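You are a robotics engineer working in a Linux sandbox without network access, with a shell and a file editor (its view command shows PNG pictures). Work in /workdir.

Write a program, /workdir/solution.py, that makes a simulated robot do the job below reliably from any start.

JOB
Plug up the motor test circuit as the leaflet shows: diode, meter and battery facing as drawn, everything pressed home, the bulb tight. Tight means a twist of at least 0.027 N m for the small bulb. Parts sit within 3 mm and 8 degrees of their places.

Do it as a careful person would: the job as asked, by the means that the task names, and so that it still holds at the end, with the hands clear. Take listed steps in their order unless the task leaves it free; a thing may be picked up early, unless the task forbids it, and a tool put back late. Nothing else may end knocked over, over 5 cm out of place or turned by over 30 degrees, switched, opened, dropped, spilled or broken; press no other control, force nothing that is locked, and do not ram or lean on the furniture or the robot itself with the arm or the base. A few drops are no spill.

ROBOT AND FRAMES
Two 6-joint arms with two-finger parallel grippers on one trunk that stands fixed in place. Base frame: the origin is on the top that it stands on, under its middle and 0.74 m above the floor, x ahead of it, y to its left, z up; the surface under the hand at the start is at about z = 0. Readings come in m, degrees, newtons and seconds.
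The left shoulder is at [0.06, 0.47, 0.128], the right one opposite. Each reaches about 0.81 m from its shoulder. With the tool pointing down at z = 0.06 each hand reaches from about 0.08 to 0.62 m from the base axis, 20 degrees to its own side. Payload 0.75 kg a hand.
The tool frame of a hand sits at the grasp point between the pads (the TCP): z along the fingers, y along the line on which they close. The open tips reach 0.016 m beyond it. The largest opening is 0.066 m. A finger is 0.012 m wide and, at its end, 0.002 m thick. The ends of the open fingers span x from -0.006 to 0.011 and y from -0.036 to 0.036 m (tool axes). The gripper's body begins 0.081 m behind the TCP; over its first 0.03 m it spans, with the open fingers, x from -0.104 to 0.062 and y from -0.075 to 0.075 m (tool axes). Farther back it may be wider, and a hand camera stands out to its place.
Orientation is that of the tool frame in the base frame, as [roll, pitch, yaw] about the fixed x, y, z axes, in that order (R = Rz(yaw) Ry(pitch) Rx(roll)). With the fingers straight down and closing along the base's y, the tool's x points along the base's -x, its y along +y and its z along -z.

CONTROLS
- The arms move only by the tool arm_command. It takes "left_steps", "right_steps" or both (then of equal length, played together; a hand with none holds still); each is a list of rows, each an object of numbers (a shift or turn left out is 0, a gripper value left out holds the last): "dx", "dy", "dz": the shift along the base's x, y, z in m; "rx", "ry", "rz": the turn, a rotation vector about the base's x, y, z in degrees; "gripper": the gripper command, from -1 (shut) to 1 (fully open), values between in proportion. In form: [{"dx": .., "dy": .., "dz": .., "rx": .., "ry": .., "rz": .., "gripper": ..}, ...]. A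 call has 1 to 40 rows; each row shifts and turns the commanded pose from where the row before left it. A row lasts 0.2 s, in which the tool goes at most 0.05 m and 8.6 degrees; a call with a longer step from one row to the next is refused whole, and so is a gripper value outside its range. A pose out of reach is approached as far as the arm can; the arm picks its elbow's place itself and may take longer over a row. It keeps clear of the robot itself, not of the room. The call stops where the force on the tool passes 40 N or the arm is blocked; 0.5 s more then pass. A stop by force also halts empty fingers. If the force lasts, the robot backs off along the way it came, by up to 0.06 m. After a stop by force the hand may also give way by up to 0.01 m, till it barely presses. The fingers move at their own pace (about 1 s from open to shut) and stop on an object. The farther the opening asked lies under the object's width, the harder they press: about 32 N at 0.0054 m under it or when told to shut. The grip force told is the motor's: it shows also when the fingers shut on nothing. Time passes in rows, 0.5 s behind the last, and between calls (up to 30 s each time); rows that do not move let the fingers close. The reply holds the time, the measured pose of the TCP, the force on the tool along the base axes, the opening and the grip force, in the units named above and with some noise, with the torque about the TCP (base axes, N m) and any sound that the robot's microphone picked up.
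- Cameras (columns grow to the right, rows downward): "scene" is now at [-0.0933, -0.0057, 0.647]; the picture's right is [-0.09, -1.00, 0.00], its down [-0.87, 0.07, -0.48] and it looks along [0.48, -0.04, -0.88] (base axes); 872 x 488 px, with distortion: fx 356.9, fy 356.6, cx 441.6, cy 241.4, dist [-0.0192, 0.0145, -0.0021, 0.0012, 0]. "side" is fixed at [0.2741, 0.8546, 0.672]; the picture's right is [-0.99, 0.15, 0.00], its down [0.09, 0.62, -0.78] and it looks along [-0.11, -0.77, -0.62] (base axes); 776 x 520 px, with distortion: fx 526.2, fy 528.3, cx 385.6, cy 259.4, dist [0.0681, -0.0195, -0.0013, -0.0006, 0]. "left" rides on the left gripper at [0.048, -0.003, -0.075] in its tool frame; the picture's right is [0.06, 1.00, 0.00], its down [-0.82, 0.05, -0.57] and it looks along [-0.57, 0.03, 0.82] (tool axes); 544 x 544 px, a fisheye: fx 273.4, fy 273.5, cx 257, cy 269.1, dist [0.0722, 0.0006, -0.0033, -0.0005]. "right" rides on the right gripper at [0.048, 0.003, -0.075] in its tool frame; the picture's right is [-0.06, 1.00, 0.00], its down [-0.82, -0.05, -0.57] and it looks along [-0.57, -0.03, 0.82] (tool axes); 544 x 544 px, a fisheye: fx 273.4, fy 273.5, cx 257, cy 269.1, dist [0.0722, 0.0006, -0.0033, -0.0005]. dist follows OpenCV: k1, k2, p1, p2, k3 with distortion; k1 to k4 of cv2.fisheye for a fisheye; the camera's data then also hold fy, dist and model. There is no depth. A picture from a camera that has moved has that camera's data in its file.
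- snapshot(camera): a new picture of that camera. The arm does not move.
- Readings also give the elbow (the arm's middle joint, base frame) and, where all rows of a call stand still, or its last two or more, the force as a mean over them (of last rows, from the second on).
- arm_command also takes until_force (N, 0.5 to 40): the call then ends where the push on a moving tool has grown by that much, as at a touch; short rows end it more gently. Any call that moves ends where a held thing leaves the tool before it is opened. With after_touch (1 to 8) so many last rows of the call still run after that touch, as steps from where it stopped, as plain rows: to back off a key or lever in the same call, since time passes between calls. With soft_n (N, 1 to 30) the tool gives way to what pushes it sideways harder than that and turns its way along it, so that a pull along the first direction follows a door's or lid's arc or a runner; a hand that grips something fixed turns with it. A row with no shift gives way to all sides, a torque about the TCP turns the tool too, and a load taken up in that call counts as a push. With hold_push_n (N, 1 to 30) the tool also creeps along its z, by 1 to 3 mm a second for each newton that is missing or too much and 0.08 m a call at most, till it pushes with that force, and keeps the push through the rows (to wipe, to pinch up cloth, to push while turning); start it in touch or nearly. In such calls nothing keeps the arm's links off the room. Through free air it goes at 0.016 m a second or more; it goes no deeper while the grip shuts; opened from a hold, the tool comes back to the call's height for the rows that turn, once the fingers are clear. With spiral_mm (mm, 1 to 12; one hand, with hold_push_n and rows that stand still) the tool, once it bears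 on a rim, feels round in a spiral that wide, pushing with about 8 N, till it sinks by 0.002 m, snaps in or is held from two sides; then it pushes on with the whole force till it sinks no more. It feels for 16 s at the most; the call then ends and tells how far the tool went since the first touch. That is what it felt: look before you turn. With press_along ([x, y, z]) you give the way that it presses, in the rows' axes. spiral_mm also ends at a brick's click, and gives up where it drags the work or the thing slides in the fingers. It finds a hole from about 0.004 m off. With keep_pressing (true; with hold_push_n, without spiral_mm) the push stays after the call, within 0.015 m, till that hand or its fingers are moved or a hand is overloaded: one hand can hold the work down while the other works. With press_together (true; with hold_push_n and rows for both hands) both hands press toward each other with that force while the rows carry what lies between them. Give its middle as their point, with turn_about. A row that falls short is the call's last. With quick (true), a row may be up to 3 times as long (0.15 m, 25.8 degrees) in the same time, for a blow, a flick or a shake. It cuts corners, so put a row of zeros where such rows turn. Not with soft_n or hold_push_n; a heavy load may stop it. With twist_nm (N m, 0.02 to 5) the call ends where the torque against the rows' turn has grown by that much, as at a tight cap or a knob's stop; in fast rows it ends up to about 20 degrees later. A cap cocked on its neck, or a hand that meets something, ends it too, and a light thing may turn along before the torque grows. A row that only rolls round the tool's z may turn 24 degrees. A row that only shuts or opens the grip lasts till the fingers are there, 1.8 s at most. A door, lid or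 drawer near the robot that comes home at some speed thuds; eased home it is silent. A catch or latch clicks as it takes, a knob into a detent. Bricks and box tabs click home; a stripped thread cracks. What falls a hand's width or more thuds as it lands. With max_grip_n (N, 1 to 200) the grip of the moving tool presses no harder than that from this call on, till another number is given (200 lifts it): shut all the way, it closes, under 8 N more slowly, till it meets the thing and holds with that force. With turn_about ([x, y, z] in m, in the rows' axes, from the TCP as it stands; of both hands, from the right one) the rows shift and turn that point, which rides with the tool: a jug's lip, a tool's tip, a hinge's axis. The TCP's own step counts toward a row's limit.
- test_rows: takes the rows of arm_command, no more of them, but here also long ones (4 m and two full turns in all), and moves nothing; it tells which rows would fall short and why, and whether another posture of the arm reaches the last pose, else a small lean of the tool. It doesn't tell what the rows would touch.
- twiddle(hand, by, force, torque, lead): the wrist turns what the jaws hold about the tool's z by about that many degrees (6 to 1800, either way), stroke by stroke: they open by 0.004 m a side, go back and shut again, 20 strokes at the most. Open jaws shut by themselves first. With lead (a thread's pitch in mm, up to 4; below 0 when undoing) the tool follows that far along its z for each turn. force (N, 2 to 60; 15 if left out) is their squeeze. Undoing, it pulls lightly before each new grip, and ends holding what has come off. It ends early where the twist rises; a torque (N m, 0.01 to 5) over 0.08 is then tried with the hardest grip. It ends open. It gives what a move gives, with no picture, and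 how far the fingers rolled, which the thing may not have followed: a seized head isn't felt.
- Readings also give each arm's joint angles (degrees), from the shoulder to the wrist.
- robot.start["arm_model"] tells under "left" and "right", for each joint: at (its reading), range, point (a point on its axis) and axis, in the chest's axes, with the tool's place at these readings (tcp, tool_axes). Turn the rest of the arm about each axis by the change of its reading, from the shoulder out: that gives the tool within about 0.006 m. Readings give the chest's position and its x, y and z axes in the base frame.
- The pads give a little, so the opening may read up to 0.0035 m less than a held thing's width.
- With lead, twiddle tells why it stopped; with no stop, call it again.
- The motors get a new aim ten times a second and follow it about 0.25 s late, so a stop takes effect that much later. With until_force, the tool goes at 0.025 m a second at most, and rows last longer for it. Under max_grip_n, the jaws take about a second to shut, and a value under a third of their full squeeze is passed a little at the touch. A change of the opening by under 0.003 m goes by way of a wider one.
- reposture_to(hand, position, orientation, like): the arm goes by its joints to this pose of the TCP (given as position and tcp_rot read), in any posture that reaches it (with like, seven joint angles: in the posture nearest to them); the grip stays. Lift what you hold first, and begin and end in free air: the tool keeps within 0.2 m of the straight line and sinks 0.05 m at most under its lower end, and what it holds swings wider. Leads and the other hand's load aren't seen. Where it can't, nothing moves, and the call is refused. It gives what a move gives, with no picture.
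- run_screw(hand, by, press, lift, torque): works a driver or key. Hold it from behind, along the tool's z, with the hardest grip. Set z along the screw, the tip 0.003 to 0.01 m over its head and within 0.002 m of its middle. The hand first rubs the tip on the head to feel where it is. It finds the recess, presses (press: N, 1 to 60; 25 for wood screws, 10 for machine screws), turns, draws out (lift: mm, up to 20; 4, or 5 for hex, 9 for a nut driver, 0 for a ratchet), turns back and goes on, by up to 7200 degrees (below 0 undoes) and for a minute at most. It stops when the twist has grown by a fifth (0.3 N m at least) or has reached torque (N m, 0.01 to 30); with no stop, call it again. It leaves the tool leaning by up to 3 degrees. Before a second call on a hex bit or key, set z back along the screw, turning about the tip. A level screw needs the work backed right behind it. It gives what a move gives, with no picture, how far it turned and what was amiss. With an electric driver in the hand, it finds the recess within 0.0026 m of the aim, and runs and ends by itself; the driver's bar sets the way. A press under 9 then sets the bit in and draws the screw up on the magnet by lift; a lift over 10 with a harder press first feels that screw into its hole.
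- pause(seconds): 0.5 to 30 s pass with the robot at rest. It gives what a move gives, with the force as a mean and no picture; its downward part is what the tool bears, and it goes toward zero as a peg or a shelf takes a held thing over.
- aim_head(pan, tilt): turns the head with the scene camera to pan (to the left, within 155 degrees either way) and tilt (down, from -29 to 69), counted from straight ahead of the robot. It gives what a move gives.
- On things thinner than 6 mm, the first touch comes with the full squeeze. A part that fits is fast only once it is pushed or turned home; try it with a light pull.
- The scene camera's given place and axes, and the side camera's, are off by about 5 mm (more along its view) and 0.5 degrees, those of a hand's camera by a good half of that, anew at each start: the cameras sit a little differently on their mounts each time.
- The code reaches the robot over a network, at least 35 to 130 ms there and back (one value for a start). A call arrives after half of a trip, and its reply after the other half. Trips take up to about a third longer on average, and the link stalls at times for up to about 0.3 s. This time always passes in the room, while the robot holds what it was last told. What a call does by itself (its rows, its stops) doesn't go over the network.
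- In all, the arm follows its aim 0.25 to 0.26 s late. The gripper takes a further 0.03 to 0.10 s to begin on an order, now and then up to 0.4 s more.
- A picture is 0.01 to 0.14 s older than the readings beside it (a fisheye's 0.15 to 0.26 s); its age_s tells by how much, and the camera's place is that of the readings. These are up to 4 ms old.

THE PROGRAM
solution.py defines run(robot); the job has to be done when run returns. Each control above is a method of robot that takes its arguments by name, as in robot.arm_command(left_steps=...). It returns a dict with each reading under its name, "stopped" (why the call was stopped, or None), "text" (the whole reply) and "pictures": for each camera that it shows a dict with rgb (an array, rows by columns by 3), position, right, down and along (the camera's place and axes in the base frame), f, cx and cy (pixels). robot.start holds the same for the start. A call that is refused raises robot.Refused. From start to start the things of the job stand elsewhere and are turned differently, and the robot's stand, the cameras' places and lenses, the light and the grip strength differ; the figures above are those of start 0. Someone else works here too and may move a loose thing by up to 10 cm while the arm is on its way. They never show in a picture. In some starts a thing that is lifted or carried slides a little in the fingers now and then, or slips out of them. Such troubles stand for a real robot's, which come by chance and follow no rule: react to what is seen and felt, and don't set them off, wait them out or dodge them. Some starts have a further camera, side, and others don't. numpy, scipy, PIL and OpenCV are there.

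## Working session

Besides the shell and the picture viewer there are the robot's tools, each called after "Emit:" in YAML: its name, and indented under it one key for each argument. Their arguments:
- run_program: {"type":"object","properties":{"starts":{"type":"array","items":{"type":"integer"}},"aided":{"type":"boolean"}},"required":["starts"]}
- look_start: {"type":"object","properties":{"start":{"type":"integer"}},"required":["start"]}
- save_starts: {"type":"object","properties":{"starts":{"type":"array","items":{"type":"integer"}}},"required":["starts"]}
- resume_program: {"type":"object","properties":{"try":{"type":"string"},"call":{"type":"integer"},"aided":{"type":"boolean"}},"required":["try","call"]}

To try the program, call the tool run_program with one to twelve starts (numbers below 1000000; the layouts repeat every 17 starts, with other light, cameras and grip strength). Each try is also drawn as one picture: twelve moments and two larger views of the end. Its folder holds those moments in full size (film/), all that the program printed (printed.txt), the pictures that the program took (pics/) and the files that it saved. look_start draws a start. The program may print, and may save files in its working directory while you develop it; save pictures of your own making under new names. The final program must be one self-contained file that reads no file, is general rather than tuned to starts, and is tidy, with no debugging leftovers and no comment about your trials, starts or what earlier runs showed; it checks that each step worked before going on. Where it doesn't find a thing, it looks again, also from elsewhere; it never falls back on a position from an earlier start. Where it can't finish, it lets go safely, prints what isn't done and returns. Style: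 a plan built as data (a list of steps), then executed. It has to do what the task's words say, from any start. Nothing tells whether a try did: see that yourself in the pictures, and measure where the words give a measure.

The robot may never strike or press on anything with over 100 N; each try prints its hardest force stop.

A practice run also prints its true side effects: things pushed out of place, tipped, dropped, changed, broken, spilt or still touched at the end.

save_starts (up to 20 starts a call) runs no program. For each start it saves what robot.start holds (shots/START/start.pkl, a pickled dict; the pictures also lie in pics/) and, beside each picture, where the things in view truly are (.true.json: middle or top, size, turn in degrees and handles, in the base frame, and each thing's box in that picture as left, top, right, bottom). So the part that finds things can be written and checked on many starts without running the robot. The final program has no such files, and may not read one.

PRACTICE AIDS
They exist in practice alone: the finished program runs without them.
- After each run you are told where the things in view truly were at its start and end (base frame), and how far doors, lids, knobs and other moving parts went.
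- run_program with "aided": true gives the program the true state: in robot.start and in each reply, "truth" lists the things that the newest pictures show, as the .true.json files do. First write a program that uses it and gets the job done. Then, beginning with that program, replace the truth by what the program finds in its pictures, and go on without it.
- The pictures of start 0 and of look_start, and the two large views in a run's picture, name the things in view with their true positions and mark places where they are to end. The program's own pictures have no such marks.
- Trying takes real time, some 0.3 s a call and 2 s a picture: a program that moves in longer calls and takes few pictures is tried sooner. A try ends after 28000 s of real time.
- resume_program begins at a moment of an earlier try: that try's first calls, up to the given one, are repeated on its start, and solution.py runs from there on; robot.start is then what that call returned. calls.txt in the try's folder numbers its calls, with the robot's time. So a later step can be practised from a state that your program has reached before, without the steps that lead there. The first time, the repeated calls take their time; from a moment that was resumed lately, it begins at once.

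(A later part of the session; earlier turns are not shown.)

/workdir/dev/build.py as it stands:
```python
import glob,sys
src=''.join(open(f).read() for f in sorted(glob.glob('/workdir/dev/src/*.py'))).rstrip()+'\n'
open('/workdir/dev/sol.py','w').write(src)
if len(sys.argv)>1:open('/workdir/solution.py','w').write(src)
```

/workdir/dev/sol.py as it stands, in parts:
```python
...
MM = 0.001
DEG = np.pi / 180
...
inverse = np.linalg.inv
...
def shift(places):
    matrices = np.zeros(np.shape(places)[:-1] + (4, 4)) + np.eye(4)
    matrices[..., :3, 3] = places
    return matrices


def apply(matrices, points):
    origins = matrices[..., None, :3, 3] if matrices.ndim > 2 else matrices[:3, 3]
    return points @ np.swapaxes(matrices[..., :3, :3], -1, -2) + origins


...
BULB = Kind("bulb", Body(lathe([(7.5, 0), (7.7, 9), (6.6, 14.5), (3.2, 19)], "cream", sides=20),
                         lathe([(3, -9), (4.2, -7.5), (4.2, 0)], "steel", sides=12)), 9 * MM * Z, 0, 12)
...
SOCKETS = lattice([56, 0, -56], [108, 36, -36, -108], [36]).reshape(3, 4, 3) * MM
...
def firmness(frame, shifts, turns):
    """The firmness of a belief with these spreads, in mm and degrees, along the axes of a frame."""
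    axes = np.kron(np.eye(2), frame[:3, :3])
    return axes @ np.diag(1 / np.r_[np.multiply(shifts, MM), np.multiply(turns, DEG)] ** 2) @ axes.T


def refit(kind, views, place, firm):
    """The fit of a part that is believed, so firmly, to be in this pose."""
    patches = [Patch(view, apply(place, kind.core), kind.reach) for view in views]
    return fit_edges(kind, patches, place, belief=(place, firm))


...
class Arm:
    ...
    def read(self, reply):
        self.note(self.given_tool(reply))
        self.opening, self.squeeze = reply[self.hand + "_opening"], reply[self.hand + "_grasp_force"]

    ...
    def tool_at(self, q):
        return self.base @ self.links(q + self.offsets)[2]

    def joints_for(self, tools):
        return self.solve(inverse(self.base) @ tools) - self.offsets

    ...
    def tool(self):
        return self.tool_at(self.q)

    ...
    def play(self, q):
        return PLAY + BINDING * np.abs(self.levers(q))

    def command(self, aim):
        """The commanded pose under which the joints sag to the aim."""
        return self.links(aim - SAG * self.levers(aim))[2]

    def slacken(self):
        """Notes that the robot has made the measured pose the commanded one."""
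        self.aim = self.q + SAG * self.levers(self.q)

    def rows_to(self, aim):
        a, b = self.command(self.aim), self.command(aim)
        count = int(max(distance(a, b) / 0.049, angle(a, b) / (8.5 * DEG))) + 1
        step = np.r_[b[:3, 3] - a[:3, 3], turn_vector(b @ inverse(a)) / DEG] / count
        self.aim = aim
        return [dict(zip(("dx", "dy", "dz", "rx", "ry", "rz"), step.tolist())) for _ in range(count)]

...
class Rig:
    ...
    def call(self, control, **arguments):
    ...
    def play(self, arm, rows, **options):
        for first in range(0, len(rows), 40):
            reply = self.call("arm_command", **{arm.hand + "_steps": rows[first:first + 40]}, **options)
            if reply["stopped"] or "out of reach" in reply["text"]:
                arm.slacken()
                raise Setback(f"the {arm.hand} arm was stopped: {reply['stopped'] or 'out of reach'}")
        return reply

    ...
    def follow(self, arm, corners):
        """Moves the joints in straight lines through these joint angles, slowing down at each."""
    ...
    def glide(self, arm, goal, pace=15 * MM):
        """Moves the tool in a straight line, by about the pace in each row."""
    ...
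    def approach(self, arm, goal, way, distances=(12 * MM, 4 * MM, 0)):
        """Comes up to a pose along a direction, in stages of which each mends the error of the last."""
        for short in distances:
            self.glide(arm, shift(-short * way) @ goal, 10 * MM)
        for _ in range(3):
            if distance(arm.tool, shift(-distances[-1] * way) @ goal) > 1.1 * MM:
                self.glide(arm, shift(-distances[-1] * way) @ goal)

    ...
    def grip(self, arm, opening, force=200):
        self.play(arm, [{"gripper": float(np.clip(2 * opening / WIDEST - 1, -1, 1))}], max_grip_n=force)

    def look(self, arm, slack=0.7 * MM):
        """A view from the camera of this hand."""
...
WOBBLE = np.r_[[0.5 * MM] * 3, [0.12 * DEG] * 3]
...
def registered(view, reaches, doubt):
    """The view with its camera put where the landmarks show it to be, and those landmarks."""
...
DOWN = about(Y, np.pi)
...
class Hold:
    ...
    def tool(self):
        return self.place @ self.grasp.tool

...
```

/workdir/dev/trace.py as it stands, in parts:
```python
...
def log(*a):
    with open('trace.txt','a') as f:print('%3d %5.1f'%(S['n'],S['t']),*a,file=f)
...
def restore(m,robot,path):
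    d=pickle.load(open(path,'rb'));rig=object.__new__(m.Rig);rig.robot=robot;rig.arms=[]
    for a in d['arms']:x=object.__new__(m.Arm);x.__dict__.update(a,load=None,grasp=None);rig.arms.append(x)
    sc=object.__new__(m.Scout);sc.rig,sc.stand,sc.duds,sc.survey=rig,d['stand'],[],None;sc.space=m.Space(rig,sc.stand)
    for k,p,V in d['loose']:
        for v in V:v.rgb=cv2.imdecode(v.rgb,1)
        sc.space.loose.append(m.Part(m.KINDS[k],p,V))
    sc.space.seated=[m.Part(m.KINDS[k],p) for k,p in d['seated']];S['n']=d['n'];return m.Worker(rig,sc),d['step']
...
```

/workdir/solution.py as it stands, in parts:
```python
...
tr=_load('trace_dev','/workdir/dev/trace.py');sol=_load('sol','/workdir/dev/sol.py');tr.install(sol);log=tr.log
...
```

```bash
cd /workdir; cat runs/014_start1/trace.txt | cut -c1-360 | head -30; sed -n '/===== bulb 1/,/===== speed/p' runs/013_start1/trace.txt | cut -c1-260
```

```text
161 281.3 ===== bulb 1 1 cpu 51 wall 411
161 281.3  route bulb 156 792 cost 1.3 l/w15/l0/c1.3+0.0/g6.5 l/w15/l0/c1.3+0.0/g6.5
162 285.3   follow left 2 q [ 34.  16.  97.  -0.  67. -19.] err [ 1.6  0.7 -1.4] [0.2 0.3 0.1]
163 286.2   grip left 28.2 -> 27.8 0.1 moved [-0.3  0.1 -1.6] [0.1 0.1 0.5]
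164 286.2  refit #30 bulb moved [-0.2 -0.6  0.2] [ 0.1  0.  -0.1] score 145 share 1.00 len 53
164 286.2  refit #31 bulb moved [-0.2 -0.4  0.6] [-0.1 -0.  -0. ] score 133 share 1.00 len 54
165 288.0   glide left 29 err [-1.2 -1.2 -0.4] [ 0.2  0.2 -0.3] dq [0.26, 0.14, -0.13, -0.05, 0.27, -0.02]
166 289.2   glide left 8 err [-0.1  0.1  0.7] [-0.2  0.1  0.4] dq [-0.09, -0.12, 0.05, 0.21, 0.01, 0.2]
167 290.0   glide left 5 err [ 0.3  1.  -0.4] [-0.2 -0.2 -0.2] dq [-0.15, -0.14, 0.31, 0.04, -0.4, -0.37]
168 290.7   glide left 1 err [ 0.1 -0.4 -0.2] [ 0.2 -0.2 -0.2] dq [0.17, 0.07, -0.05, -0.3, -0.02, 0.12]
169 292.6   grip left 0.0 -> 14.2 9.8 moved [ 0.4 -0.6  0.2] [0.2 0.2 0.5]
170 294.6   glide left 45 err [-0.2 -0.7 -1.8] [0.2 0.1 0. ] dq [0.13, 0.29, -0.06, -0.07, -0.05, 0.16]
171 294.6   registered 3 [ 0.4  0.2 -0.4]
171 294.6  inhand #32 bulb moved(tool) [-0.9  0.2 -1.6] [ 0.3 -0.7  0. ] score 81 share 0.97 len 31
172 298.9   follow right 1 q [ -9. -26. 105.   3.  97.  -9.] err [ 3.2 -0.6  0.5] [-0.2  0.1 -0.1]
173 301.7   follow left 2 q [64. 40. 52.  0. 89. 65.] err [1.5 0.2 3.9] [-0.2 -0.4  0. ]
174 301.7   registered 7 [-0.   1.3  0.5]
174 301.7  inhand #33 bulb moved(tool) [-0.4  0.1  0.8] [-0.2  0.5 -0. ] score 73 share 0.99 len 31
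175 303.3   glide left 12 err [-0.5  0.7 -0.6] [ 0.6 -0.  -0.2] dq [0.11, 0.3, -0.41, -0.26, 0.65, -0.09]
176 304.4   glide left 7 err [ 0.1 -0.6 -0.5] [-0.2  0.2  0.4] dq [-0.08, 0.06, -0.02, 0.27, -0.16, 0.28]
177 305.2   glide left 4 err [-0.1 -0.4 -0.5] [-0.1  0.1  0.2] dq [-0.02, 0.05, 0.01, 0.13, -0.12, 0.15]
178 313.6    ! arm_command ['the left tool went since the first touch: [0.0013, -0.001, -0.005]', 'stopped in row 1 (left hand): it sank and bears again, or is held from two sides; the commanded pose is now the measured one']
178 313.6   bear left 5 {'spiral_mm': 3} - went [ 2.1 -1.1 -8.3] [-0.2 -0.5 -0.3] open 14.2 part z 63.7
179 329.0    ! twiddle ['fingers rolled: 50.0', 'strokes: 2', 'stopped: the twist at the wrist rose to the torque asked for']
180 330.4   grip left 28.2 -> 27.9 0.0 moved [-0.1  0.1 -0.2] [0. 0. 0.]
181 332.1   glide left 55 err [ 0.6 -1.7  7.5] [-0.8 -0.4  0. ] dq [0.04, -0.31, -0.87, -0.04, 0.26, 0.05]
182 332.1   registered 11 [ 0.5  0.1 -0.9]
182 332.1  refit #34 bulb moved [-0.1 -1.   4.3] [ 0.9 -0.3  0.1] score 95 share 1.00 len 50
182 332.1 SETBACK it does not sit in its place
183 334.4   grip left 66.0 -> 66.0 0.1 moved [ 0.7 -1.  -0.2] [ 0. -0.  0.]
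184 336.8   follow left 1 q [ 70.  25.  76. -12.  66.  44.] err [ 1.3 -1.2  0.8] [0.2 0.  0.1]
186 339.8   follow left 1 q [51. 40. 55. 25. 89. 81.] err [-0.5 -0.2  2.2] [-0.1 -0.6  0.2]
187 339.8  search #35 bulb at [ 4.2 32.1 46. ] tilt 180 score 19 share 0.41 cpu 0.4
187 339.8  leads bulb 14 (-132,60):77 (-134,16):15 (124,-168):6 (-158,146):6 (96,202):5 (140,-184):5 cpu 0.6
188 341.8   grip left 66.0 -> 66.0 0.1 moved [-0.  -0.3  0. ] [-0.  -0.1  0. ]
189 343.9   follow left 1 q [64. 34. 68. 23. 89. 62.] err [ 1.4 -0.3 -3.3] [0.3 0.2 0.4]
191 347.7   follow left 4 q [ 82.  12. 100.  -8.  52.  25.] err [-0.7 -0.3  2.2] [ 0.1 -0.3 -0.4]
192 347.7  search #36 bulb at [-145.8   46.7   19.5] tilt 90 score 38 share 0.55 cpu 0.4
193 349.0   grip left 66.0 -> 66.0 0.0 moved [ 1.  -0.6 -0.9] [ 0.   0.1 -0.1]
194 351.8   follow left 1 q [60. 31. 59.  0. 90. 61.] err [-0.2 -0.  -2.3] [-0.3  0.1  0.3]
196 353.8   follow left 1 q [41. 11. 87. -0. 82. 41.] err [ 0.9 -0.8 -0.9] [0.3 0.1 0. ]
198 355.6   follow left 1 q [ 21.  -4. 106.   0.  78.  21.] err [-0.5  0.3  0.4] [-0.   0.1 -0.1]
200 357.7   follow left 1 q [ 47. -26. 126.  -0.  79.  47.] err [ 0.1  0.2 -0.7] [ 0.2 -0.3  0. ]
202 359.7   follow left 1 q [69.  2. 99.  0. 79. 69.] err [-1.1  0.8 -0.6] [ 0.   0.2 -0.3]
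204 362.6   follow left 1 q [72. 14. 83. 14. 87. 12.] err [ 0.4 -0.   1.5] [-0.1 -0.1  0.4]
206 366.2   follow left 1 q [ -8. -26. 106.   0. 101.  -8.] err [ 1.2 -0.2 -1.8] [-0.3  0.4 -0.2]
207 367.4   grip right 66.0 -> 65.8 0.0 moved [-0.3  0.2 -0.2] [ 0.3  0.1 -0. ]
208 370.4   follow right 1 q [53. 11. 89.  4. 77. 53.] err [ 1.3 -0.9 -2.2] [-0.3  0.5  0.1]
210 372.4   follow right 1 q [ 28.  -3. 104.   4.  75.  28.] err [-0.2  2.4  0.6] [ 0.2 -0.1  0.3]
212 374.4   follow right 1 q [  2. -11. 113.   4.  74.   2.] err [ 0.6 -0.8  0.2] [-0.   0.1 -0.3]
214 376.5   follow right 1 q [ 21. -41. 135.   4.  82.  21.] err [ 0.8 -1.5  0.2] [-0.1 -0.3 -0.1]
216 378.5   follow right 1 q [ 63. -17. 119.   4.  74.  62.] err [ 0.1 -1.  -1.3] [0.1 0.1 0. ]
218 381.4   follow right 1 q [ 68.  -4. 107.  18.  79.   6.] err [-1.   1.7  0.1] [-0.3  0.2 -0. ]
220 384.6   follow right 1 q [ -9. -27. 105.   3.  97. -10.] err [-0.1  0.2  1.4] [-0.  -0.2  0.5]
222 385.7  leads bulb 15 (-142,-68):59 (-146,66):49 (118,-436):2 (100,-442):2 (56,412):-5 (-12,-146):-26 cpu 1.6
223 388.6   grip right 66.0 -> 65.8 0.0 moved [-0.2 -0.   0.1] [-0.  -0.2  0.7]
224 392.0   follow right 1 q [ 59.  13. 101.  26.  75.  52.] err [ 0.1 -1.7 -0.3] [ 0.1  0.1 -0.5]
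226 395.6   follow right 3 q [ 82.  -8. 124.  -6.  44.  27.] err [0.2 1.6 0.7] [-0.3 -0.3 -0.1]
227 395.6  search #37 bulb at [-146.7  -50.2   20. ] tilt 74 score 39 share 0.59 cpu 0.4
228 397.0   grip right 66.0 -> 65.8 0.0 moved [-0.1 -0.  -0. ] [ 0.7 -0.7 -0.7]
229 399.1   follow right 1 q [ 72.  32.  66.  20.  82. -20.] err [-0.9 -1.  -0.9] [ 0.3  0.1 -0.4]
231 401.6   follow right 1 q [ 88.  37.  57. -11.  90.  28.] err [1.3 0.  0.9] [-0.2  0.3  0.2]
232 401.6  search #38 bulb at [-149.8   54.8   19.6] tilt 90 score 21 share 0.41 cpu 0.5
233 402.9   grip right 66.0 -> 65.8 0.0 moved [0. 0. 0.] [ 0.9 -0.5  0.1]
234 406.9   follow right 2 q [ 11.  14. 100. -15.  79. -44.] err [ 0.2  1.7 -0.5] [ 0.1 -0.5  0.2]
236 410.2   follow right 3 q [-14.  -9. 127.  19.  47. -52.] err [ 0.2 -1.8  0.6] [0.  0.4 0. ]
237 410.2  search #39 bulb at [ 105.  -424.3   10. ] tilt 180 score -57 share 0.20 cpu 0.4
238 411.5   grip right 66.0 -> 65.8 0.1 moved [ 0.   0.1 -0. ] [ 0.3 -0.4 -1. ]
239 412.8   follow right 1 q [-16. -13. 130.  20.  47. -54.] err [-0.1  0.4 -1.1] [ 0.1  0.2 -0.2]
241 416.1   follow right 3 q [ 11.  11. 105. -15.  78. -44.] err [ 0.4 -0.2  0.1] [0.3 0.  0.2]
242 416.1  search #40 bulb at [  98.4 -433.9   10. ] tilt 180 score -50 share 0.17 cpu 0.4
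243 417.4   grip left 66.0 -> 66.0 0.1 moved [-0.1 -0.1 -0. ] [ 0.6 -0.8 -0.4]
244 420.9   follow left 1 q [63. 21. 77. -0. 82. 63.] err [-1.3 -0.4  1.4] [ 0.4 -0.  -0.1]
246 423.0   follow left 1 q [ 41.   2. 102.   0.  75.  42.] err [ 0.6 -1.5 -1.1] [-0.3  0.2 -0.1]
248 425.0   follow left 1 q [ 18. -12. 118.  -0.  74.  18.] err [1.1 0.5 0.1] [ 0.1 -0.2 -0.1]
250 427.1   follow left 1 q [ 50. -35. 136.  -0.  79.  50.] err [-0.4 -0.2  1.5] [-0.  -0.   0.1]
252 429.1   follow left 1 q [ 74.  -5. 111.   0.  74.  74.] err [-0.8  1.3 -1.1] [ 0.3  0.3 -0.1]
254 432.0   follow left 1 q [76.  8. 97. 15. 79. 13.] err [-0.3 -0.  -0.2] [-0.5  0.4  0.3]
256 435.6   follow left 1 q [ -8. -26. 106.  -0. 101.  -8.] err [ 1.  -1.1 -1. ] [ 0.1  0.2 -0.2]
257 436.4   grip right 66.0 -> 65.8 0.1 moved [-0.2  0.2 -0.1] [ 0.  -0.  -0.1]
258 439.6   follow right 2 q [61. 12. 90.  4. 73. 61.] err [-0.1 -0.3 -1.4] [-0.2  0.2 -0. ]
260 441.6   follow right 1 q [ 36.  -5. 110.   4.  70.  36.] err [-0.3  1.   0.5] [ 0.4  0.3 -0. ]
262 443.4   follow right 1 q [  9. -17. 122.   4.  70.   9.] err [ 0.5 -0.1 -0.2] [-0.3 -0.  -0.1]
264 446.1   follow right 1 q [ 73. -13. 119.   3.  70.  73.] err [ 0.8  0.8 -0.6] [-0.  -0.5  0.2]
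266 449.0   follow right 1 q [ 76.  -1. 107.  19.  74.  12.] err [-1.2 -1.2  0.2] [-0.4  0.1 -0.2]
268 452.4   follow right 1 q [-10. -27. 105.   4.  97. -10.] err [0.3 0.3 0.4] [0.3 0.  0.2]
270 453.5  leads bulb 6 (16,34):111 (54,416):1 (22,408):-21 (190,-372):-46 (-320,-494):-56 (-120,-580):-67 cpu 0.6
271 455.4   grip right 66.0 -> 65.8 0.1 moved [-0.1 -0.  -0. ] [-0.  -0.1  0.5]
272 459.1   follow right 1 q [ 57.  18.  87.  14.  56. -37.] err [-0.7 -1.   0.1] [-0.1 -0.1 -0.2]
274 462.2   follow right 1 q [ 75.  37.  58. -21.  87. -74.] err [ 0.6  1.8 -0. ] [0.2 0.1 0.2]
275 462.2  search #41 bulb at [ 4.3 32.2 43.6] tilt 90 score 9 share 0.40 cpu 0.5
276 463.6   grip left 66.0 -> 66.0 0.1 moved [0. 0. 0.] [2.1 0.3 0.7]
277 466.4   follow left 1 q [ 31.  14. 100. -12.  89. -26.] err [-1.3  0.2  1.4] [-0.1  0.   0. ]
279 469.5   follow left 3 q [  9. -14. 132.  17.  52. -60.] err [ 1.6 -0.5 -0.9] [-0.  -0.1  0.1]
280 469.5  search #42 bulb at [ 37.5 411.2  10. ] tilt 180 score -60 share 0.22 cpu 0.5
281 470.8   grip left 66.0 -> 66.0 0.0 moved [ 1.  -0.6 -0.6] [-0.1  0.1 -0.1]
282 472.2   follow left 1 q [ 12. -20. 137.  16.  53. -56.] err [ 1.1 -0.5 -1.5] [ 0.3  0.2 -0.1]
284 475.3   follow left 3 q [ 35.  10. 106. -11.  87. -22.] err [-1.1  0.   0.9] [-0.1 -0.1 -0. ]
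285 475.3  search #43 bulb at [ 24.2 394.9  18. ] tilt 0 score -54 share 0.25 cpu 0.6
286 476.7   grip right 66.0 -> 65.8 0.0 moved [ 1.  -0.6 -0.6] [-0.  -0.  -0.1]
287 480.5   follow right 3 q [ 23.   9. 107. -25.  59. -85.] err [ 0.3  0.4 -0.1] [-0.1 -0.1  0.5]
289 483.8   follow right 3 q [  -6.   14.   98.   22.   67. -103.] err [-0.3 -1.3 -1.9] [0.1 0.7 0.1]
290 483.8  search #44 bulb at [ 190.3 -370.6   10. ] tilt 180 score -56 share 0.24 cpu 0.5
291 485.1   grip left 66.0 -> 66.0 0.0 moved [-0.2 -0.  -0.3] [ 0.9 -0.3 -1.4]
292 487.9   follow left 1 q [44. 20. 70.  0. 90. 44.] err [-0.7  0.3 -2.4] [-0.2  0.1 -0.1]
294 489.7   follow left 1 q [27.  3. 94. -0. 84. 28.] err [ 1.  -0.7 -0.3] [0.2 0.3 0. ]
296 491.8   follow left 1 q [ 51. -16. 115.  -0.  82.  51.] err [ 1.2  1.1 -0.3] [ 0.1 -0.3  0. ]
298 493.9   follow left 1 q [69. 12. 82.  0. 86. 69.] err [-0.7 -0.7  0.7] [-0.2  0.1 -0.1]
300 496.7   follow left 1 q [72. 26. 62. 14. 97. 13.] err [-1.7 -0.3  0.1] [-0.1  0.1 -0.1]
302 500.6   follow left 1 q [ -8. -26. 106.  -0. 101.  -7.] err [ 2.1 -0.9 -1.3] [ 0.3  0.2 -0. ]
303 501.3   grip right 66.0 -> 65.8 0.0 moved [-0.4  0.3 -0. ] [-0.   0.  -0.1]
304 505.0   follow right 2 q [47.  5. 93.  4. 78. 47.] err [ 0.3  0.6 -1.7] [ 0.  -0.1  0.2]
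306 507.1   follow right 1 q [ 19.  -4. 102.   4.  78.  19.] err [-0.7  0.2 -0. ] [ 0.2  0.3 -0. ]
308 508.9   follow right 1 q [ -7.  -7. 105.   4.  78.  -7.] err [1.5 0.1 0.5] [-0.3 -0.3 -0.2]
310 511.2   follow right 1 q [  0. -39. 131.   4.  85.  -0.] err [-1. -1.  0.] [0.1 0.3 0.1]
312 513.3   follow right 1 q [ 53. -24. 121.   3.  79.  53.] err [-0.1 -0.3 -0.8] [-0.2 -0.4  0.1]
314 516.1   follow right 1 q [ 60. -12. 111.  17.  84.  -1.] err [-0.1  0.7  0.1] [-0.2  0.5 -0.3]
316 519.0   follow right 1 q [ -9. -27. 106.   3.  97. -10.] err [0.2 0.9 0.3] [-0.  -0.1  0.4]
318 520.0  leads bulb 10 (-150,-56):58 (-144,66):45 (66,402):14 (-320,96):1 (92,-438):-31 (-320,2):-34 cpu 1.3
319 522.6   grip right 66.0 -> 65.8 0.0 moved [-0.1 -0.   0.1] [ 0.1 -0.3  0.8]
320 526.0   follow right 1 q [61. 14. 99. 27. 76. 54.] err [ 0.1 -1.1  0.4] [-0.1  0.  -0.2]
322 529.6   follow right 3 q [ 84.  -6. 123.  -7.  44.  29.] err [-0.   0.5  0.1] [-0.1 -0.2 -0. ]
323 529.6  search #45 bulb at [-147.7  -41.8   19.8] tilt 90 score 60 share 0.62 cpu 0.5
323 529.6  route bulb 17 792 cost 7.8 l/w8/l30/c2.4+1.5/g6.5 r/w15/l78/c1.4+0.0/g5.0 r/w15/l0/c1.4+0.0/g6.5
324 534.1   follow right 1 q [ -9. -27. 106.   3.  97.  -9.] err [ 0.   0.8 -0.2] [-0.1  0.1 -0. ]
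325 538.7   follow left 2 q [ 79.  21.  98.  11.  33. -18.] err [-1.6  0.2  1.1] [-0.   0.2 -0. ]
326 540.0   grip left 21.1 -> 21.2 0.1 moved [-0.1 -0.1 -0.9] [0.  0.  0.3]
327 540.0  refit #46 bulb moved [-0.1 -1.6  1.4] [-0.8  0.1 -4.6] score 26 share 0.55 len 81
327 540.0 SETBACK it is not where it was
327 540.0 SETBACK the bulb could not be set in its place
327 540.0 ===== speed control 2 3 cpu 66 wall 754cat: runs/014_start1/trace.txt: No such file or directory
```

```bash
cd /workdir; python3 dev/build.py; cat dev/head.txt > dev/t6.py; cat >> dev/t6.py <<'E'
def run(robot):
    w,_=tr.restore(sol,robot,'/workdir/runs/013_start1/c/161.pkl');rig=w.rig;arm=rig.arms[0]
    for a in rig.arms:a.read(robot.start);a.slacken()
    def truth():
        t=robot.snapshot(camera='scene')['truth'];return [(x['centre'],x['yaw'],x['tilt'],x['foot_top_z']) for x in t if x['name']=='small bulb']
    log(truth())
    def roll(to,**k):
        aim=arm.aim.copy();aim[5]=to*DEG;a=arm.command(arm.aim);d=aim[5]-arm.aim[5];n=int(abs(d)/(15*DEG))+1
        v=a[:3,2]*arm.side*d/n/DEG;arm.aim=aim
        return rig.call('arm_command',left_steps=[dict(rx=v[0],ry=v[1],rz=v[2])]*n+[{'dx':0}]*2,**k)
    for n,force in enumerate((12,12,12,12,20)):
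        if n:
            rig.grip(arm,.026);roll(160);log('back',arm.tool[:3,3]*1000,truth());rig.grip(arm,0,force)
        while arm.q[5]>-150*DEG:
            r=roll(max(np.degrees(arm.q[5])-65,-160),hold_push_n=1,press_along=[0,0,-1]);arm.slacken()
            log('STROKE',n,arm.squeeze,'open %.1f q6 %.0f'%(arm.opening*1000,np.degrees(arm.q[5])),arm.tool[:3,3]*1000,'Tz',r['left_wrist_torque'][2],r['left_force'],r.get('heard'),truth())
            if r['stopped']:return
E
cp dev/t6.py solution.py
```

```text
(no output)
```

Emit:
resume_program:
  try: "013_start1"
  call: 178
  aided: true

```text
start 1: the program ran to its end; ended at 336 s after 19 calls; force stops 1, the hardest at 40 N; side effects: circuit bulb is still touched; picture: runs/016_start1/film.png
truly, at the start (base frame, m): link plug middle [0.14, 0.347, 0.007], turned 3.0 degrees; current meter middle [0.332, 0.339, 0.019], turned 132.0 degrees; bulb holder middle [0.224, 0.361, 0.01], turned 49.0 degrees; link plug middle [0.234, 0.144, 0.019], turned 59.0 degrees; fuse plug middle [0.208, 0.195, 0.022], turned -72.0 degrees; battery plug middle [0.407, 0.341, 0.022], turned -96.0 degrees; diode plug middle [0.39, -0.467, 0.018], turned 18.0 degrees; link plug middle [0.23, -0.448, 0.018], turned -14.0 degrees; resistor plug middle [0.213, -0.223, 0.022], turned -177.0 degrees; motor plug middle [0.275, -0.345, 0.028], turned -18.0 degrees; link plug middle [0.128, -0.183, 0.019], turned 51.0 degrees; speed control middle [0.458, -0.418, 0.02], turned -106.0 degrees; small bulb middle [0.401, 0.237, 0.026], turned 48.0 degrees; control knob middle [0.148, 0.163, 0.02], turned 121.0 degrees; test propeller middle [0.174, -0.32, 0.027], turned -90.0 degrees; motor test board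 middle [0.29, -0.05, 0.024], turned -90.0 degrees
truly, at the end (base frame, m): link plug middle [0.14, 0.347, 0.007], turned 3.0 degrees; current meter middle [0.332, 0.339, 0.019], turned 132.0 degrees; bulb holder middle [0.291, -0.016, 0.043], turned -90.0 degrees; link plug middle [0.234, 0.144, 0.019], turned 59.0 degrees; fuse plug middle [0.208, 0.195, 0.022], turned -72.0 degrees; battery plug middle [0.406, 0.341, 0.021], turned -96.0 degrees; diode plug middle [0.39, -0.467, 0.018], turned 18.0 degrees; link plug middle [0.23, -0.448, 0.018], turned -14.0 degrees; resistor plug middle [0.213, -0.223, 0.022], turned -177.0 degrees; motor plug middle [0.275, -0.345, 0.028], turned -18.0 degrees; link plug middle [0.128, -0.183, 0.019], turned 51.0 degrees; speed control middle [0.458, -0.418, 0.02], turned -106.0 degrees; small bulb middle [0.292, -0.018, 0.071], turned 156.0 degrees; control knob middle [0.148, 0.163, 0.02], turned 121.0 degrees; test propeller middle [0.174, -0.32, 0.027], turned -90.0 degrees; motor test board middle [0.291, -0.051, 0.024], turned -90.0 degrees
```

```bash
cd /workdir; cat runs/016_start1/trace.txt | cut -c1-260 | head -60
```

```text
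161   0.0 [([0.291, -0.016, 0.071], 100.0, 2, [0.057, 0.086])]
162 315.8 STROKE 0 10.0 open 14.2 q6 -0 [ 1.  33.4 82.2] Tz 0.04 [-9.5, 19.4, -2.6] None [([0.29, -0.015, 0.071], 35.0, 1, [0.057, 0.086])]
163 317.9 STROKE 0 9.9 open 14.2 q6 -66 [ 1.1 33.3 81.7] Tz 0.01 [-3.9, 6.1, 6.5] None [([0.291, -0.016, 0.071], -30.0, 1, [0.056, 0.085])]
164 319.9 STROKE 0 10.0 open 14.2 q6 -131 [ 1.3 33.5 81.3] Tz 0.01 [-8.9, 18.7, 5.5] None [([0.291, -0.016, 0.07], -95.0, 1, [0.056, 0.085])]
165 321.3 STROKE 0 10.3 open 14.3 q6 -161 [ 1.9 33.8 81. ] Tz -0.02 [-1.9, 4.1, 12.6] None [([0.291, -0.016, 0.07], -125.0, 2, [0.056, 0.085])]
166 323.2   grip left 26.0 -> 26.3 0.1 moved [-0.3 -0.  -0. ] [0.  0.  0.1]
167 328.6 back [ 1.1 32.9 70.5] [([0.291, -0.016, 0.07], -125.0, 1, [0.056, 0.085])]
168 330.4   grip left 0.0 -> 13.4 9.8 moved [ 0.4  0.1 -0.1] [0. 0. 0.]
169 332.4 STROKE 1 9.4 open 12.0 q6 95 [-2.3 31.1 68.4] Tz 0.09 [1.7, -7.5, 7.3] None [([0.292, -0.015, 0.07], -142.0, 2, [0.055, 0.085])]
170 334.4 STROKE 1 9.9 open 10.8 q6 30 [-4.2 36.6 68.7] Tz 0.09 [-11.1, 19.5, 5.5] None [([0.293, -0.018, 0.071], 173.0, 5, [0.056, 0.086])]
171 336.1    ! arm_command ['stops so far: 1, the hardest at 40 N', 'stopped in row 5 (left hand): the force on the tool passed its limit at 40 N (the readings are from after the stop); the commanded pose is now the measured one']
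171 336.1 STROKE 1 13.0 open 9.2 q6 -12 [-0.8 42.4 69.5] Tz -0.09 [7.8, -12.8, 8.1] None [([0.292, -0.018, 0.071], 156.0, 5, [0.055, 0.086])]
```

```bash
cd /workdir; cat dev/head.txt > dev/t6.py; cat >> dev/t6.py <<'E'
def run(robot):
    w,_=tr.restore(sol,robot,'/workdir/runs/013_start1/c/161.pkl');rig=w.rig;arm=rig.arms[0]
    for a in rig.arms:a.read(robot.start);a.slacken()
    def truth():
        t=robot.snapshot(camera='scene')['truth'];return [(x['centre'],x['yaw'],x['tilt'],x['foot_top_z']) for x in t if x['name']=='small bulb']
    log(truth())
    def roll(to,**k):
        aim=arm.aim.copy();aim[5]=to*DEG;a=arm.command(arm.aim);d=aim[5]-arm.aim[5];n=int(abs(d)/(15*DEG))+1
        v=a[:3,2]*arm.side*d/n/DEG;arm.aim=aim
        return rig.call('arm_command',left_steps=[dict(rx=v[0],ry=v[1],rz=v[2])]*n+[{'dx':0}]*2,**k)
    axis=SOCKETS[1,1]
    def at(q6,z,c=axis):
        T=shift(c*[1,1,0]+z*Z)@DOWN;q=arm.joints_for(T);q[5]=q6*DEG;return arm.tool_at(q)
    for n,force in enumerate((12,12,12,12,20)):
        if n:
            rig.grip(arm,.028);rig.glide(arm,shift(.04*Z)@arm.tool);rig.follow(arm,[arm.joints_for(at(160,.12))])
            raw=rig.look(arm);v=registered(raw,(3*MM,1.5*MM),2*WOBBLE)[0];P=shift(axis+.029*Z);f=sol.refit(BULB,[v],P,firmness(P,(1,1,3),(1,1,1)))
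            c=apply(raw.camera@inverse(v.camera),f.place[:3,3])
            rig.approach(arm,at(160,c[2]+.0165,c),-Z);rig.grip(arm,0,force);log('at',arm.tool[:3,3]*1000,c*1000,truth())
        while arm.q[5]>-150*DEG:
            r=roll(max(np.degrees(arm.q[5])-(65 if n<2 else 33),-160),hold_push_n=1,press_along=[0,0,-1]);arm.slacken()
            log('STROKE',n,arm.squeeze,'open %.1f q6 %.0f'%(arm.opening*1000,np.degrees(arm.q[5])),arm.tool[:3,3]*1000,'Tz',r['left_wrist_torque'][2],r['left_force'],r.get('heard'),truth())
            if r['stopped'] or r.get('heard'):return
E
cp dev/t6.py solution.py
```

```text
(no output)
```

Emit:
resume_program:
  try: "013_start1"
  call: 178
  aided: true

```text
start 1: the program ran to its end; ended at 427 s after 95 calls; force stops 0; side effects: circuit bulb is still touched; picture: runs/017_start1/film.png
truly, at the start (base frame, m): link plug middle [0.14, 0.347, 0.007], turned 3.0 degrees; current meter middle [0.332, 0.339, 0.019], turned 132.0 degrees; bulb holder middle [0.224, 0.361, 0.01], turned 49.0 degrees; link plug middle [0.234, 0.144, 0.019], turned 59.0 degrees; fuse plug middle [0.208, 0.195, 0.022], turned -72.0 degrees; battery plug middle [0.407, 0.341, 0.022], turned -96.0 degrees; diode plug middle [0.39, -0.467, 0.018], turned 18.0 degrees; link plug middle [0.23, -0.448, 0.018], turned -14.0 degrees; resistor plug middle [0.213, -0.223, 0.022], turned -177.0 degrees; motor plug middle [0.275, -0.345, 0.028], turned -18.0 degrees; link plug middle [0.128, -0.183, 0.019], turned 51.0 degrees; speed control middle [0.458, -0.418, 0.02], turned -106.0 degrees; small bulb middle [0.401, 0.237, 0.026], turned 48.0 degrees; control knob middle [0.148, 0.163, 0.02], turned 121.0 degrees; test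 propeller middle [0.174, -0.32, 0.027], turned -90.0 degrees; motor test board middle [0.29, -0.05, 0.024], turned -90.0 degrees
truly, at the end (base frame, m): link plug middle [0.14, 0.347, 0.007], turned 3.0 degrees; current meter middle [0.332, 0.339, 0.019], turned 132.0 degrees; bulb holder middle [0.293, -0.018, 0.049], turned -91.0 degrees; link plug middle [0.234, 0.144, 0.019], turned 59.0 degrees; fuse plug middle [0.208, 0.195, 0.022], turned -72.0 degrees; battery plug middle [0.406, 0.341, 0.021], turned -96.0 degrees; diode plug middle [0.39, -0.467, 0.018], turned 18.0 degrees; link plug middle [0.23, -0.448, 0.018], turned -14.0 degrees; resistor plug middle [0.213, -0.223, 0.022], turned -177.0 degrees; motor plug middle [0.275, -0.345, 0.028], turned -18.0 degrees; link plug middle [0.128, -0.183, 0.019], turned 51.0 degrees; speed control middle [0.458, -0.418, 0.02], turned -106.0 degrees; small bulb middle [0.296, -0.024, 0.072], turned -79.0 degrees; control knob middle [0.148, 0.163, 0.02], turned 121.0 degrees; test propeller middle [0.174, -0.32, 0.027], turned -90.0 degrees; motor test board middle [0.291, -0.051, 0.024], turned -90.0 degrees
```

```bash
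cd /workdir; cat runs/017_start1/trace.txt | cut -c1-220 | grep -v glide | head -70
```

```text
161   0.0 [([0.291, -0.016, 0.071], 100.0, 2, [0.057, 0.086])]
162 315.8 STROKE 0 10.0 open 14.2 q6 -0 [ 1.  33.3 82.1] Tz 0.04 [-9.6, 19.7, -2.6] None [([0.29, -0.015, 0.071], 35.0, 1, [0.057, 0.086])]
163 317.8 STROKE 0 9.9 open 14.2 q6 -66 [ 1.1 33.2 81.7] Tz 0.03 [-5.8, 10.4, 5.2] None [([0.291, -0.016, 0.071], -30.0, 1, [0.056, 0.085])]
164 319.8 STROKE 0 10.0 open 14.2 q6 -131 [ 1.2 33.9 81.2] Tz 0.01 [-9.5, 19.5, 3.6] None [([0.291, -0.015, 0.07], -95.0, 1, [0.056, 0.085])]
165 321.3 STROKE 0 10.2 open 14.3 q6 -160 [ 1.9 34.  80.9] Tz -0.02 [1.4, -2.1, 13.0] None [([0.291, -0.016, 0.07], -124.0, 2, [0.056, 0.085])]
166 323.2   grip left 28.0 -> 28.2 0.1 moved [-0.2 -0.  -0. ] [0.  0.  0.1]
169 334.5   follow left 1 q [ 65.  39.  52.  -0.  89. 160.] err [-2.  -0.8  1.9] [-0.  -0.2 -0.1]
170 334.5   registered 12 [-1.9 -0.3 -0.5]
170 334.5  refit #1 bulb moved [ 0.3 -0.6  1.2] [ 0.1  0.1 -0. ] score 97 share 0.93 len 53
176 341.9   grip left 0.0 -> 14.0 9.8 moved [-0.9 -0.7  1.8] [0. 0. 0.]
176 341.9 at [ 1.6 35.3 85.3] [ 2.1 35.6 66.7] [([0.291, -0.015, 0.07], -124.0, 2, [0.056, 0.085])]
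177 343.9 STROKE 1 10.5 open 13.9 q6 95 [ 1.4 34.6 85.3] Tz 0.08 [3.0, -5.2, -0.1] None [([0.29, -0.015, 0.07], 171.0, 1, [0.056, 0.085])]
178 346.0 STROKE 1 10.1 open 14.0 q6 29 [ 2.5 35.7 89.3] Tz 0.04 [-1.3, 3.6, -0.4] None [([0.29, -0.013, 0.074], 106.0, 2, [0.059, 0.089])]
179 348.1 STROKE 1 9.9 open 14.0 q6 -37 [ 4.2 35.6 89.4] Tz 0.05 [-9.7, 19.7, -3.4] None [([0.293, -0.013, 0.074], 41.0, 5, [0.059, 0.089])]
180 350.1 STROKE 1 10.3 open 14.0 q6 -102 [ 3.4 35.  89.1] Tz 0.0 [-4.1, 7.4, 5.9] None [([0.293, -0.014, 0.074], -25.0, 4, [0.059, 0.088])]
181 352.0 STROKE 1 10.1 open 14.2 q6 -160 [ 4.  35.  88.1] Tz -0.05 [-0.7, 2.3, 6.1] None [([0.293, -0.015, 0.073], -83.0, 4, [0.058, 0.088])]
182 353.9   grip left 28.0 -> 28.2 0.0 moved [-0.2 -0.1  0. ] [0. 0. 0.]
185 365.2   follow left 1 q [ 65.  39.  52.  -0.  90. 160.] err [-1.5  1.1 -0.4] [ 0.5 -0.1 -0.1]
186 365.2   registered 12 [-2.2 -0.5 -0.7]
186 365.2  refit #2 bulb moved [ 0.7 -0.4  5.2] [-0.3  0.6  0.1] score 85 share 0.89 len 53
192 372.5   grip left 0.0 -> 14.0 9.8 moved [-0.9  0.6 -0.8] [0. 0. 0.]
192 372.5 at [ 2.2 36.8 87.5] [ 2.7 35.9 71. ] [([0.292, -0.015, 0.073], -83.0, 2, [0.059, 0.088])]
193 374.6 STROKE 2 9.7 open 14.0 q6 127 [ 2.6 37.2 87.4] Tz 0.0 [-1.4, 2.0, 3.7] None [([0.291, -0.014, 0.073], -116.0, 1, [0.059, 0.087])]
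194 376.3 STROKE 2 9.8 open 14.0 q6 95 [ 3.4 36.5 87. ] Tz 0.03 [4.2, -10.5, 11.4] None [([0.291, -0.014, 0.073], -148.0, 1, [0.058, 0.087])]
195 377.9 STROKE 2 10.4 open 14.2 q6 61 [ 2.3 36.5 86.5] Tz 0.03 [1.1, -2.9, 5.1] None [([0.29, -0.013, 0.072], 177.0, 2, [0.057, 0.087])]
196 379.5 STROKE 2 9.6 open 14.0 q6 28 [ 2.2 36.1 86.3] Tz 0.06 [-4.2, 8.1, 5.6] None [([0.29, -0.012, 0.072], 144.0, 4, [0.057, 0.087])]
197 381.2 STROKE 2 10.1 open 14.0 q6 -5 [ 2.  36.  85.6] Tz 0.05 [-7.6, 13.7, -0.5] None [([0.29, -0.011, 0.071], 111.0, 4, [0.056, 0.086])]
198 382.8 STROKE 2 9.4 open 14.0 q6 -38 [ 2.3 35.8 85.2] Tz 0.0 [3.9, -9.0, 11.5] None [([0.292, -0.012, 0.071], 78.0, 5, [0.056, 0.086])]
199 384.4 STROKE 2 10.1 open 14.0 q6 -71 [ 1.9 36.1 84.7] Tz 0.03 [1.8, -5.9, 8.7] None [([0.293, -0.012, 0.071], 44.0, 5, [0.056, 0.086])]
200 386.1 STROKE 2 10.8 open 14.2 q6 -104 [ 1.4 36.3 84.4] Tz 0.02 [0.8, -4.3, 8.6] None [([0.293, -0.013, 0.07], 11.0, 5, [0.055, 0.085])]
201 387.7 STROKE 2 10.3 open 14.0 q6 -137 [ 0.9 36.6 84.1] Tz 0.05 [2.0, -7.6, 8.3] None [([0.292, -0.014, 0.07], -24.0, 3, [0.055, 0.085])]
202 389.1 STROKE 2 10.7 open 14.0 q6 -160 [ 1.3 37.  84. ] Tz 0.03 [-7.9, 14.3, 0.2] None [([0.292, -0.014, 0.07], -47.0, 3, [0.055, 0.085])]
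203 391.0   grip left 28.0 -> 28.1 0.0 moved [-0.2  0.  -0.1] [0. 0. 0.]
206 402.4   follow left 1 q [ 64.  39.  52.  -0.  89. 160.] err [3.6 1.7 1.3] [-0.1 -0.1  0.1]
207 402.4   registered 12 [-2.4 -0.6 -0.7]
207 402.4  refit #3 bulb moved [0.5 0.2 3.9] [-0.6  0.2  0. ] score 90 share 0.90 len 53
213 409.8   grip left 0.0 -> 14.0 10.1 moved [-0.  -0.3  2.2] [0. 0. 0.]
213 409.8 at [ 2.2 36.8 89.1] [ 2.8 36.6 69.6] [([0.292, -0.013, 0.07], -46.0, 3, [0.056, 0.085])]
214 411.9 STROKE 3 9.9 open 14.0 q6 127 [ 2.6 35.6 89.5] Tz 0.06 [0.5, -3.9, -0.1] None [([0.292, -0.014, 0.071], -78.0, 2, [0.056, 0.085])]
215 413.6 STROKE 3 9.6 open 14.0 q6 94 [ 2.1 35.1 89.8] Tz 0.12 [2.6, -9.1, 0.0] None [([0.291, -0.014, 0.071], -79.0, 1, [0.056, 0.085])]
216 415.2 STROKE 3 10.3 open 14.0 q6 60 [ 3.5 35.1 89.5] Tz 0.12 [7.7, -17.6, 4.2] None [([0.291, -0.015, 0.071], -79.0, 1, [0.056, 0.085])]
217 416.8 STROKE 3 10.5 open 14.2 q6 27 [ 4.3 35.1 89.8] Tz 0.09 [0.7, -3.7, 1.9] None [([0.289, -0.012, 0.071], -79.0, 4, [0.056, 0.086])]
218 418.5 STROKE 3 10.7 open 14.2 q6 -7 [ 3.7 34.  90.1] Tz 0.11 [3.8, -7.4, 6.4] None [([0.29, -0.011, 0.071], -79.0, 6, [0.056, 0.086])]
219 420.1 STROKE 3 10.7 open 14.2 q6 -40 [ 3.  33.5 89.4] Tz 0.09 [6.0, -11.9, 9.3] None [([0.292, -0.011, 0.071], -79.0, 6, [0.056, 0.086])]
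220 421.7 STROKE 3 10.0 open 14.0 q6 -73 [ 0.6 33.6 89.4] Tz 0.06 [-1.5, 0.5, 6.6] None [([0.294, -0.012, 0.071], -79.0, 7, [0.056, 0.086])]
221 423.4 STROKE 3 9.9 open 14.0 q6 -106 [-2.  33.6 89.5] Tz 0.13 [-7.0, 8.0, 4.1] None [([0.295, -0.014, 0.071], -79.0, 7, [0.056, 0.086])]
222 425.0 STROKE 3 10.1 open 12.0 q6 -140 [-3.5 36.3 89.2] Tz 0.09 [-9.2, 13.4, 2.7] None [([0.296, -0.019, 0.071], -79.0, 10, [0.055, 0.087])]
223 426.8    ! arm_command ['stopped in row 4 (left hand): the held thing left the tool; the commanded pose is now the measured one']
223 426.8 STROKE 3 2.8 open 0.0 q6 -161 [-5.1 34.6 89.9] Tz 0.06 [0.4, -1.8, 1.3] None [([0.296, -0.024, 0.072], -79.0, 16, [0.056, 0.088])]
```

```bash
cd /workdir; cat dev/head.txt > dev/t6.py; cat >> dev/t6.py <<'E'
def run(robot):
    w,_=tr.restore(sol,robot,'/workdir/runs/013_start1/c/161.pkl');rig=w.rig;arm=rig.arms[0]
    for a in rig.arms:a.read(robot.start);a.slacken()
    def truth():
        t=robot.snapshot(camera='scene')['truth'];return [(x['centre'],x['yaw'],x['tilt'],x['foot_top_z'][0]) for x in t if x['name'] in('small bulb','bulb holder')]
    log(truth())
    def roll(to,**k):
        aim=arm.aim.copy();aim[5]=to*DEG;a=arm.command(arm.aim);d=aim[5]-arm.aim[5];n=int(abs(d)/(10*DEG))+1
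        v=a[:3,2]*arm.side*d/n/DEG;arm.aim=aim
        return rig.call('arm_command',left_steps=[dict(rx=v[0],ry=v[1],rz=v[2])]*n+[{'dx':0}]*2,**k)
    axis=arm.tool[:3,3]
    def at(q6,z,c=axis):
        T=shift(c*[1,1,0]+z*Z)@DOWN;q=arm.joints_for(T);q[5]=q6*DEG;return arm.tool_at(q)
    for n,(force,twist) in enumerate(((12,.05),(12,.05),(12,.05),(12,.05),(12,.05),(12,.05),(20,.1),(32,.2),(200,.4))):
        if n:
            rig.play(arm,arm.rows_to(arm.q));rig.grip(arm,.028);rig.glide(arm,shift(.04*Z)@arm.tool);rig.glide(arm,at(np.degrees(arm.q[5]),.12));roll(160)
            for z in(.105,.093,.085,.081):
                if arm.tool[2,3]>z+.001:rig.glide(arm,at(160,z),.01)
            rig.play(arm,arm.rows_to(arm.q));rig.grip(arm,0,force);log('at',arm.tool[:3,3]*1000,truth())
            rig.call('arm_command',left_steps=[{'dx':0}]*5,hold_push_n=4,press_along=[0,0,-1]);arm.slacken();log('pushed',arm.tool[:3,3]*1000)
        q0=arm.q[5];r=roll(-160,hold_push_n=4,press_along=[0,0,-1],twist_nm=twist);arm.slacken()
        log('STROKE',n,arm.squeeze,'open %.1f turned %.0f'%(arm.opening*1000,np.degrees(q0-arm.q[5])),arm.tool[:3,3]*1000,'Tz',r['left_wrist_torque'][2],r['left_force'],r.get('heard'),truth())
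        if r.get('heard'):return
E
cp dev/t6.py solution.py
```

```text
(no output)
```

Emit:
resume_program:
  try: "013_start1"
  call: 178
  aided: true

```text
start 1: the program ran to its end; ended at 499 s after 123 calls; force stops 0; side effects: circuit bulb is still touched; picture: runs/018_start1/film.png
truly, at the start (base frame, m): link plug middle [0.14, 0.347, 0.007], turned 3.0 degrees; current meter middle [0.332, 0.339, 0.019], turned 132.0 degrees; bulb holder middle [0.224, 0.361, 0.01], turned 49.0 degrees; link plug middle [0.234, 0.144, 0.019], turned 59.0 degrees; fuse plug middle [0.208, 0.195, 0.022], turned -72.0 degrees; battery plug middle [0.407, 0.341, 0.022], turned -96.0 degrees; diode plug middle [0.39, -0.467, 0.018], turned 18.0 degrees; link plug middle [0.23, -0.448, 0.018], turned -14.0 degrees; resistor plug middle [0.213, -0.223, 0.022], turned -177.0 degrees; motor plug middle [0.275, -0.345, 0.028], turned -18.0 degrees; link plug middle [0.128, -0.183, 0.019], turned 51.0 degrees; speed control middle [0.458, -0.418, 0.02], turned -106.0 degrees; small bulb middle [0.401, 0.237, 0.026], turned 48.0 degrees; control knob middle [0.148, 0.163, 0.02], turned 121.0 degrees; test propeller middle [0.174, -0.32, 0.027], turned -90.0 degrees; motor test board middle [0.29, -0.05, 0.024], turned -90.0 degrees
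truly, at the end (base frame, m): link plug middle [0.14, 0.347, 0.007], turned 3.0 degrees; current meter middle [0.332, 0.339, 0.019], turned 132.0 degrees; bulb holder middle [0.292, -0.017, 0.045], turned -90.0 degrees; link plug middle [0.234, 0.144, 0.019], turned 59.0 degrees; fuse plug middle [0.208, 0.195, 0.022], turned -72.0 degrees; battery plug middle [0.406, 0.341, 0.021], turned -96.0 degrees; diode plug middle [0.39, -0.467, 0.018], turned 18.0 degrees; link plug middle [0.23, -0.448, 0.018], turned -14.0 degrees; resistor plug middle [0.213, -0.223, 0.022], turned -177.0 degrees; motor plug middle [0.275, -0.346, 0.028], turned -18.0 degrees; link plug middle [0.128, -0.183, 0.019], turned 51.0 degrees; speed control middle [0.458, -0.418, 0.02], turned -106.0 degrees; small bulb middle [0.294, -0.022, 0.069], turned -73.0 degrees; control knob middle [0.148, 0.163, 0.02], turned 121.0 degrees; test propeller middle [0.174, -0.321, 0.027], turned -90.0 degrees; motor test board middle [0.291, -0.051, 0.024], turned -90.0 degrees
```

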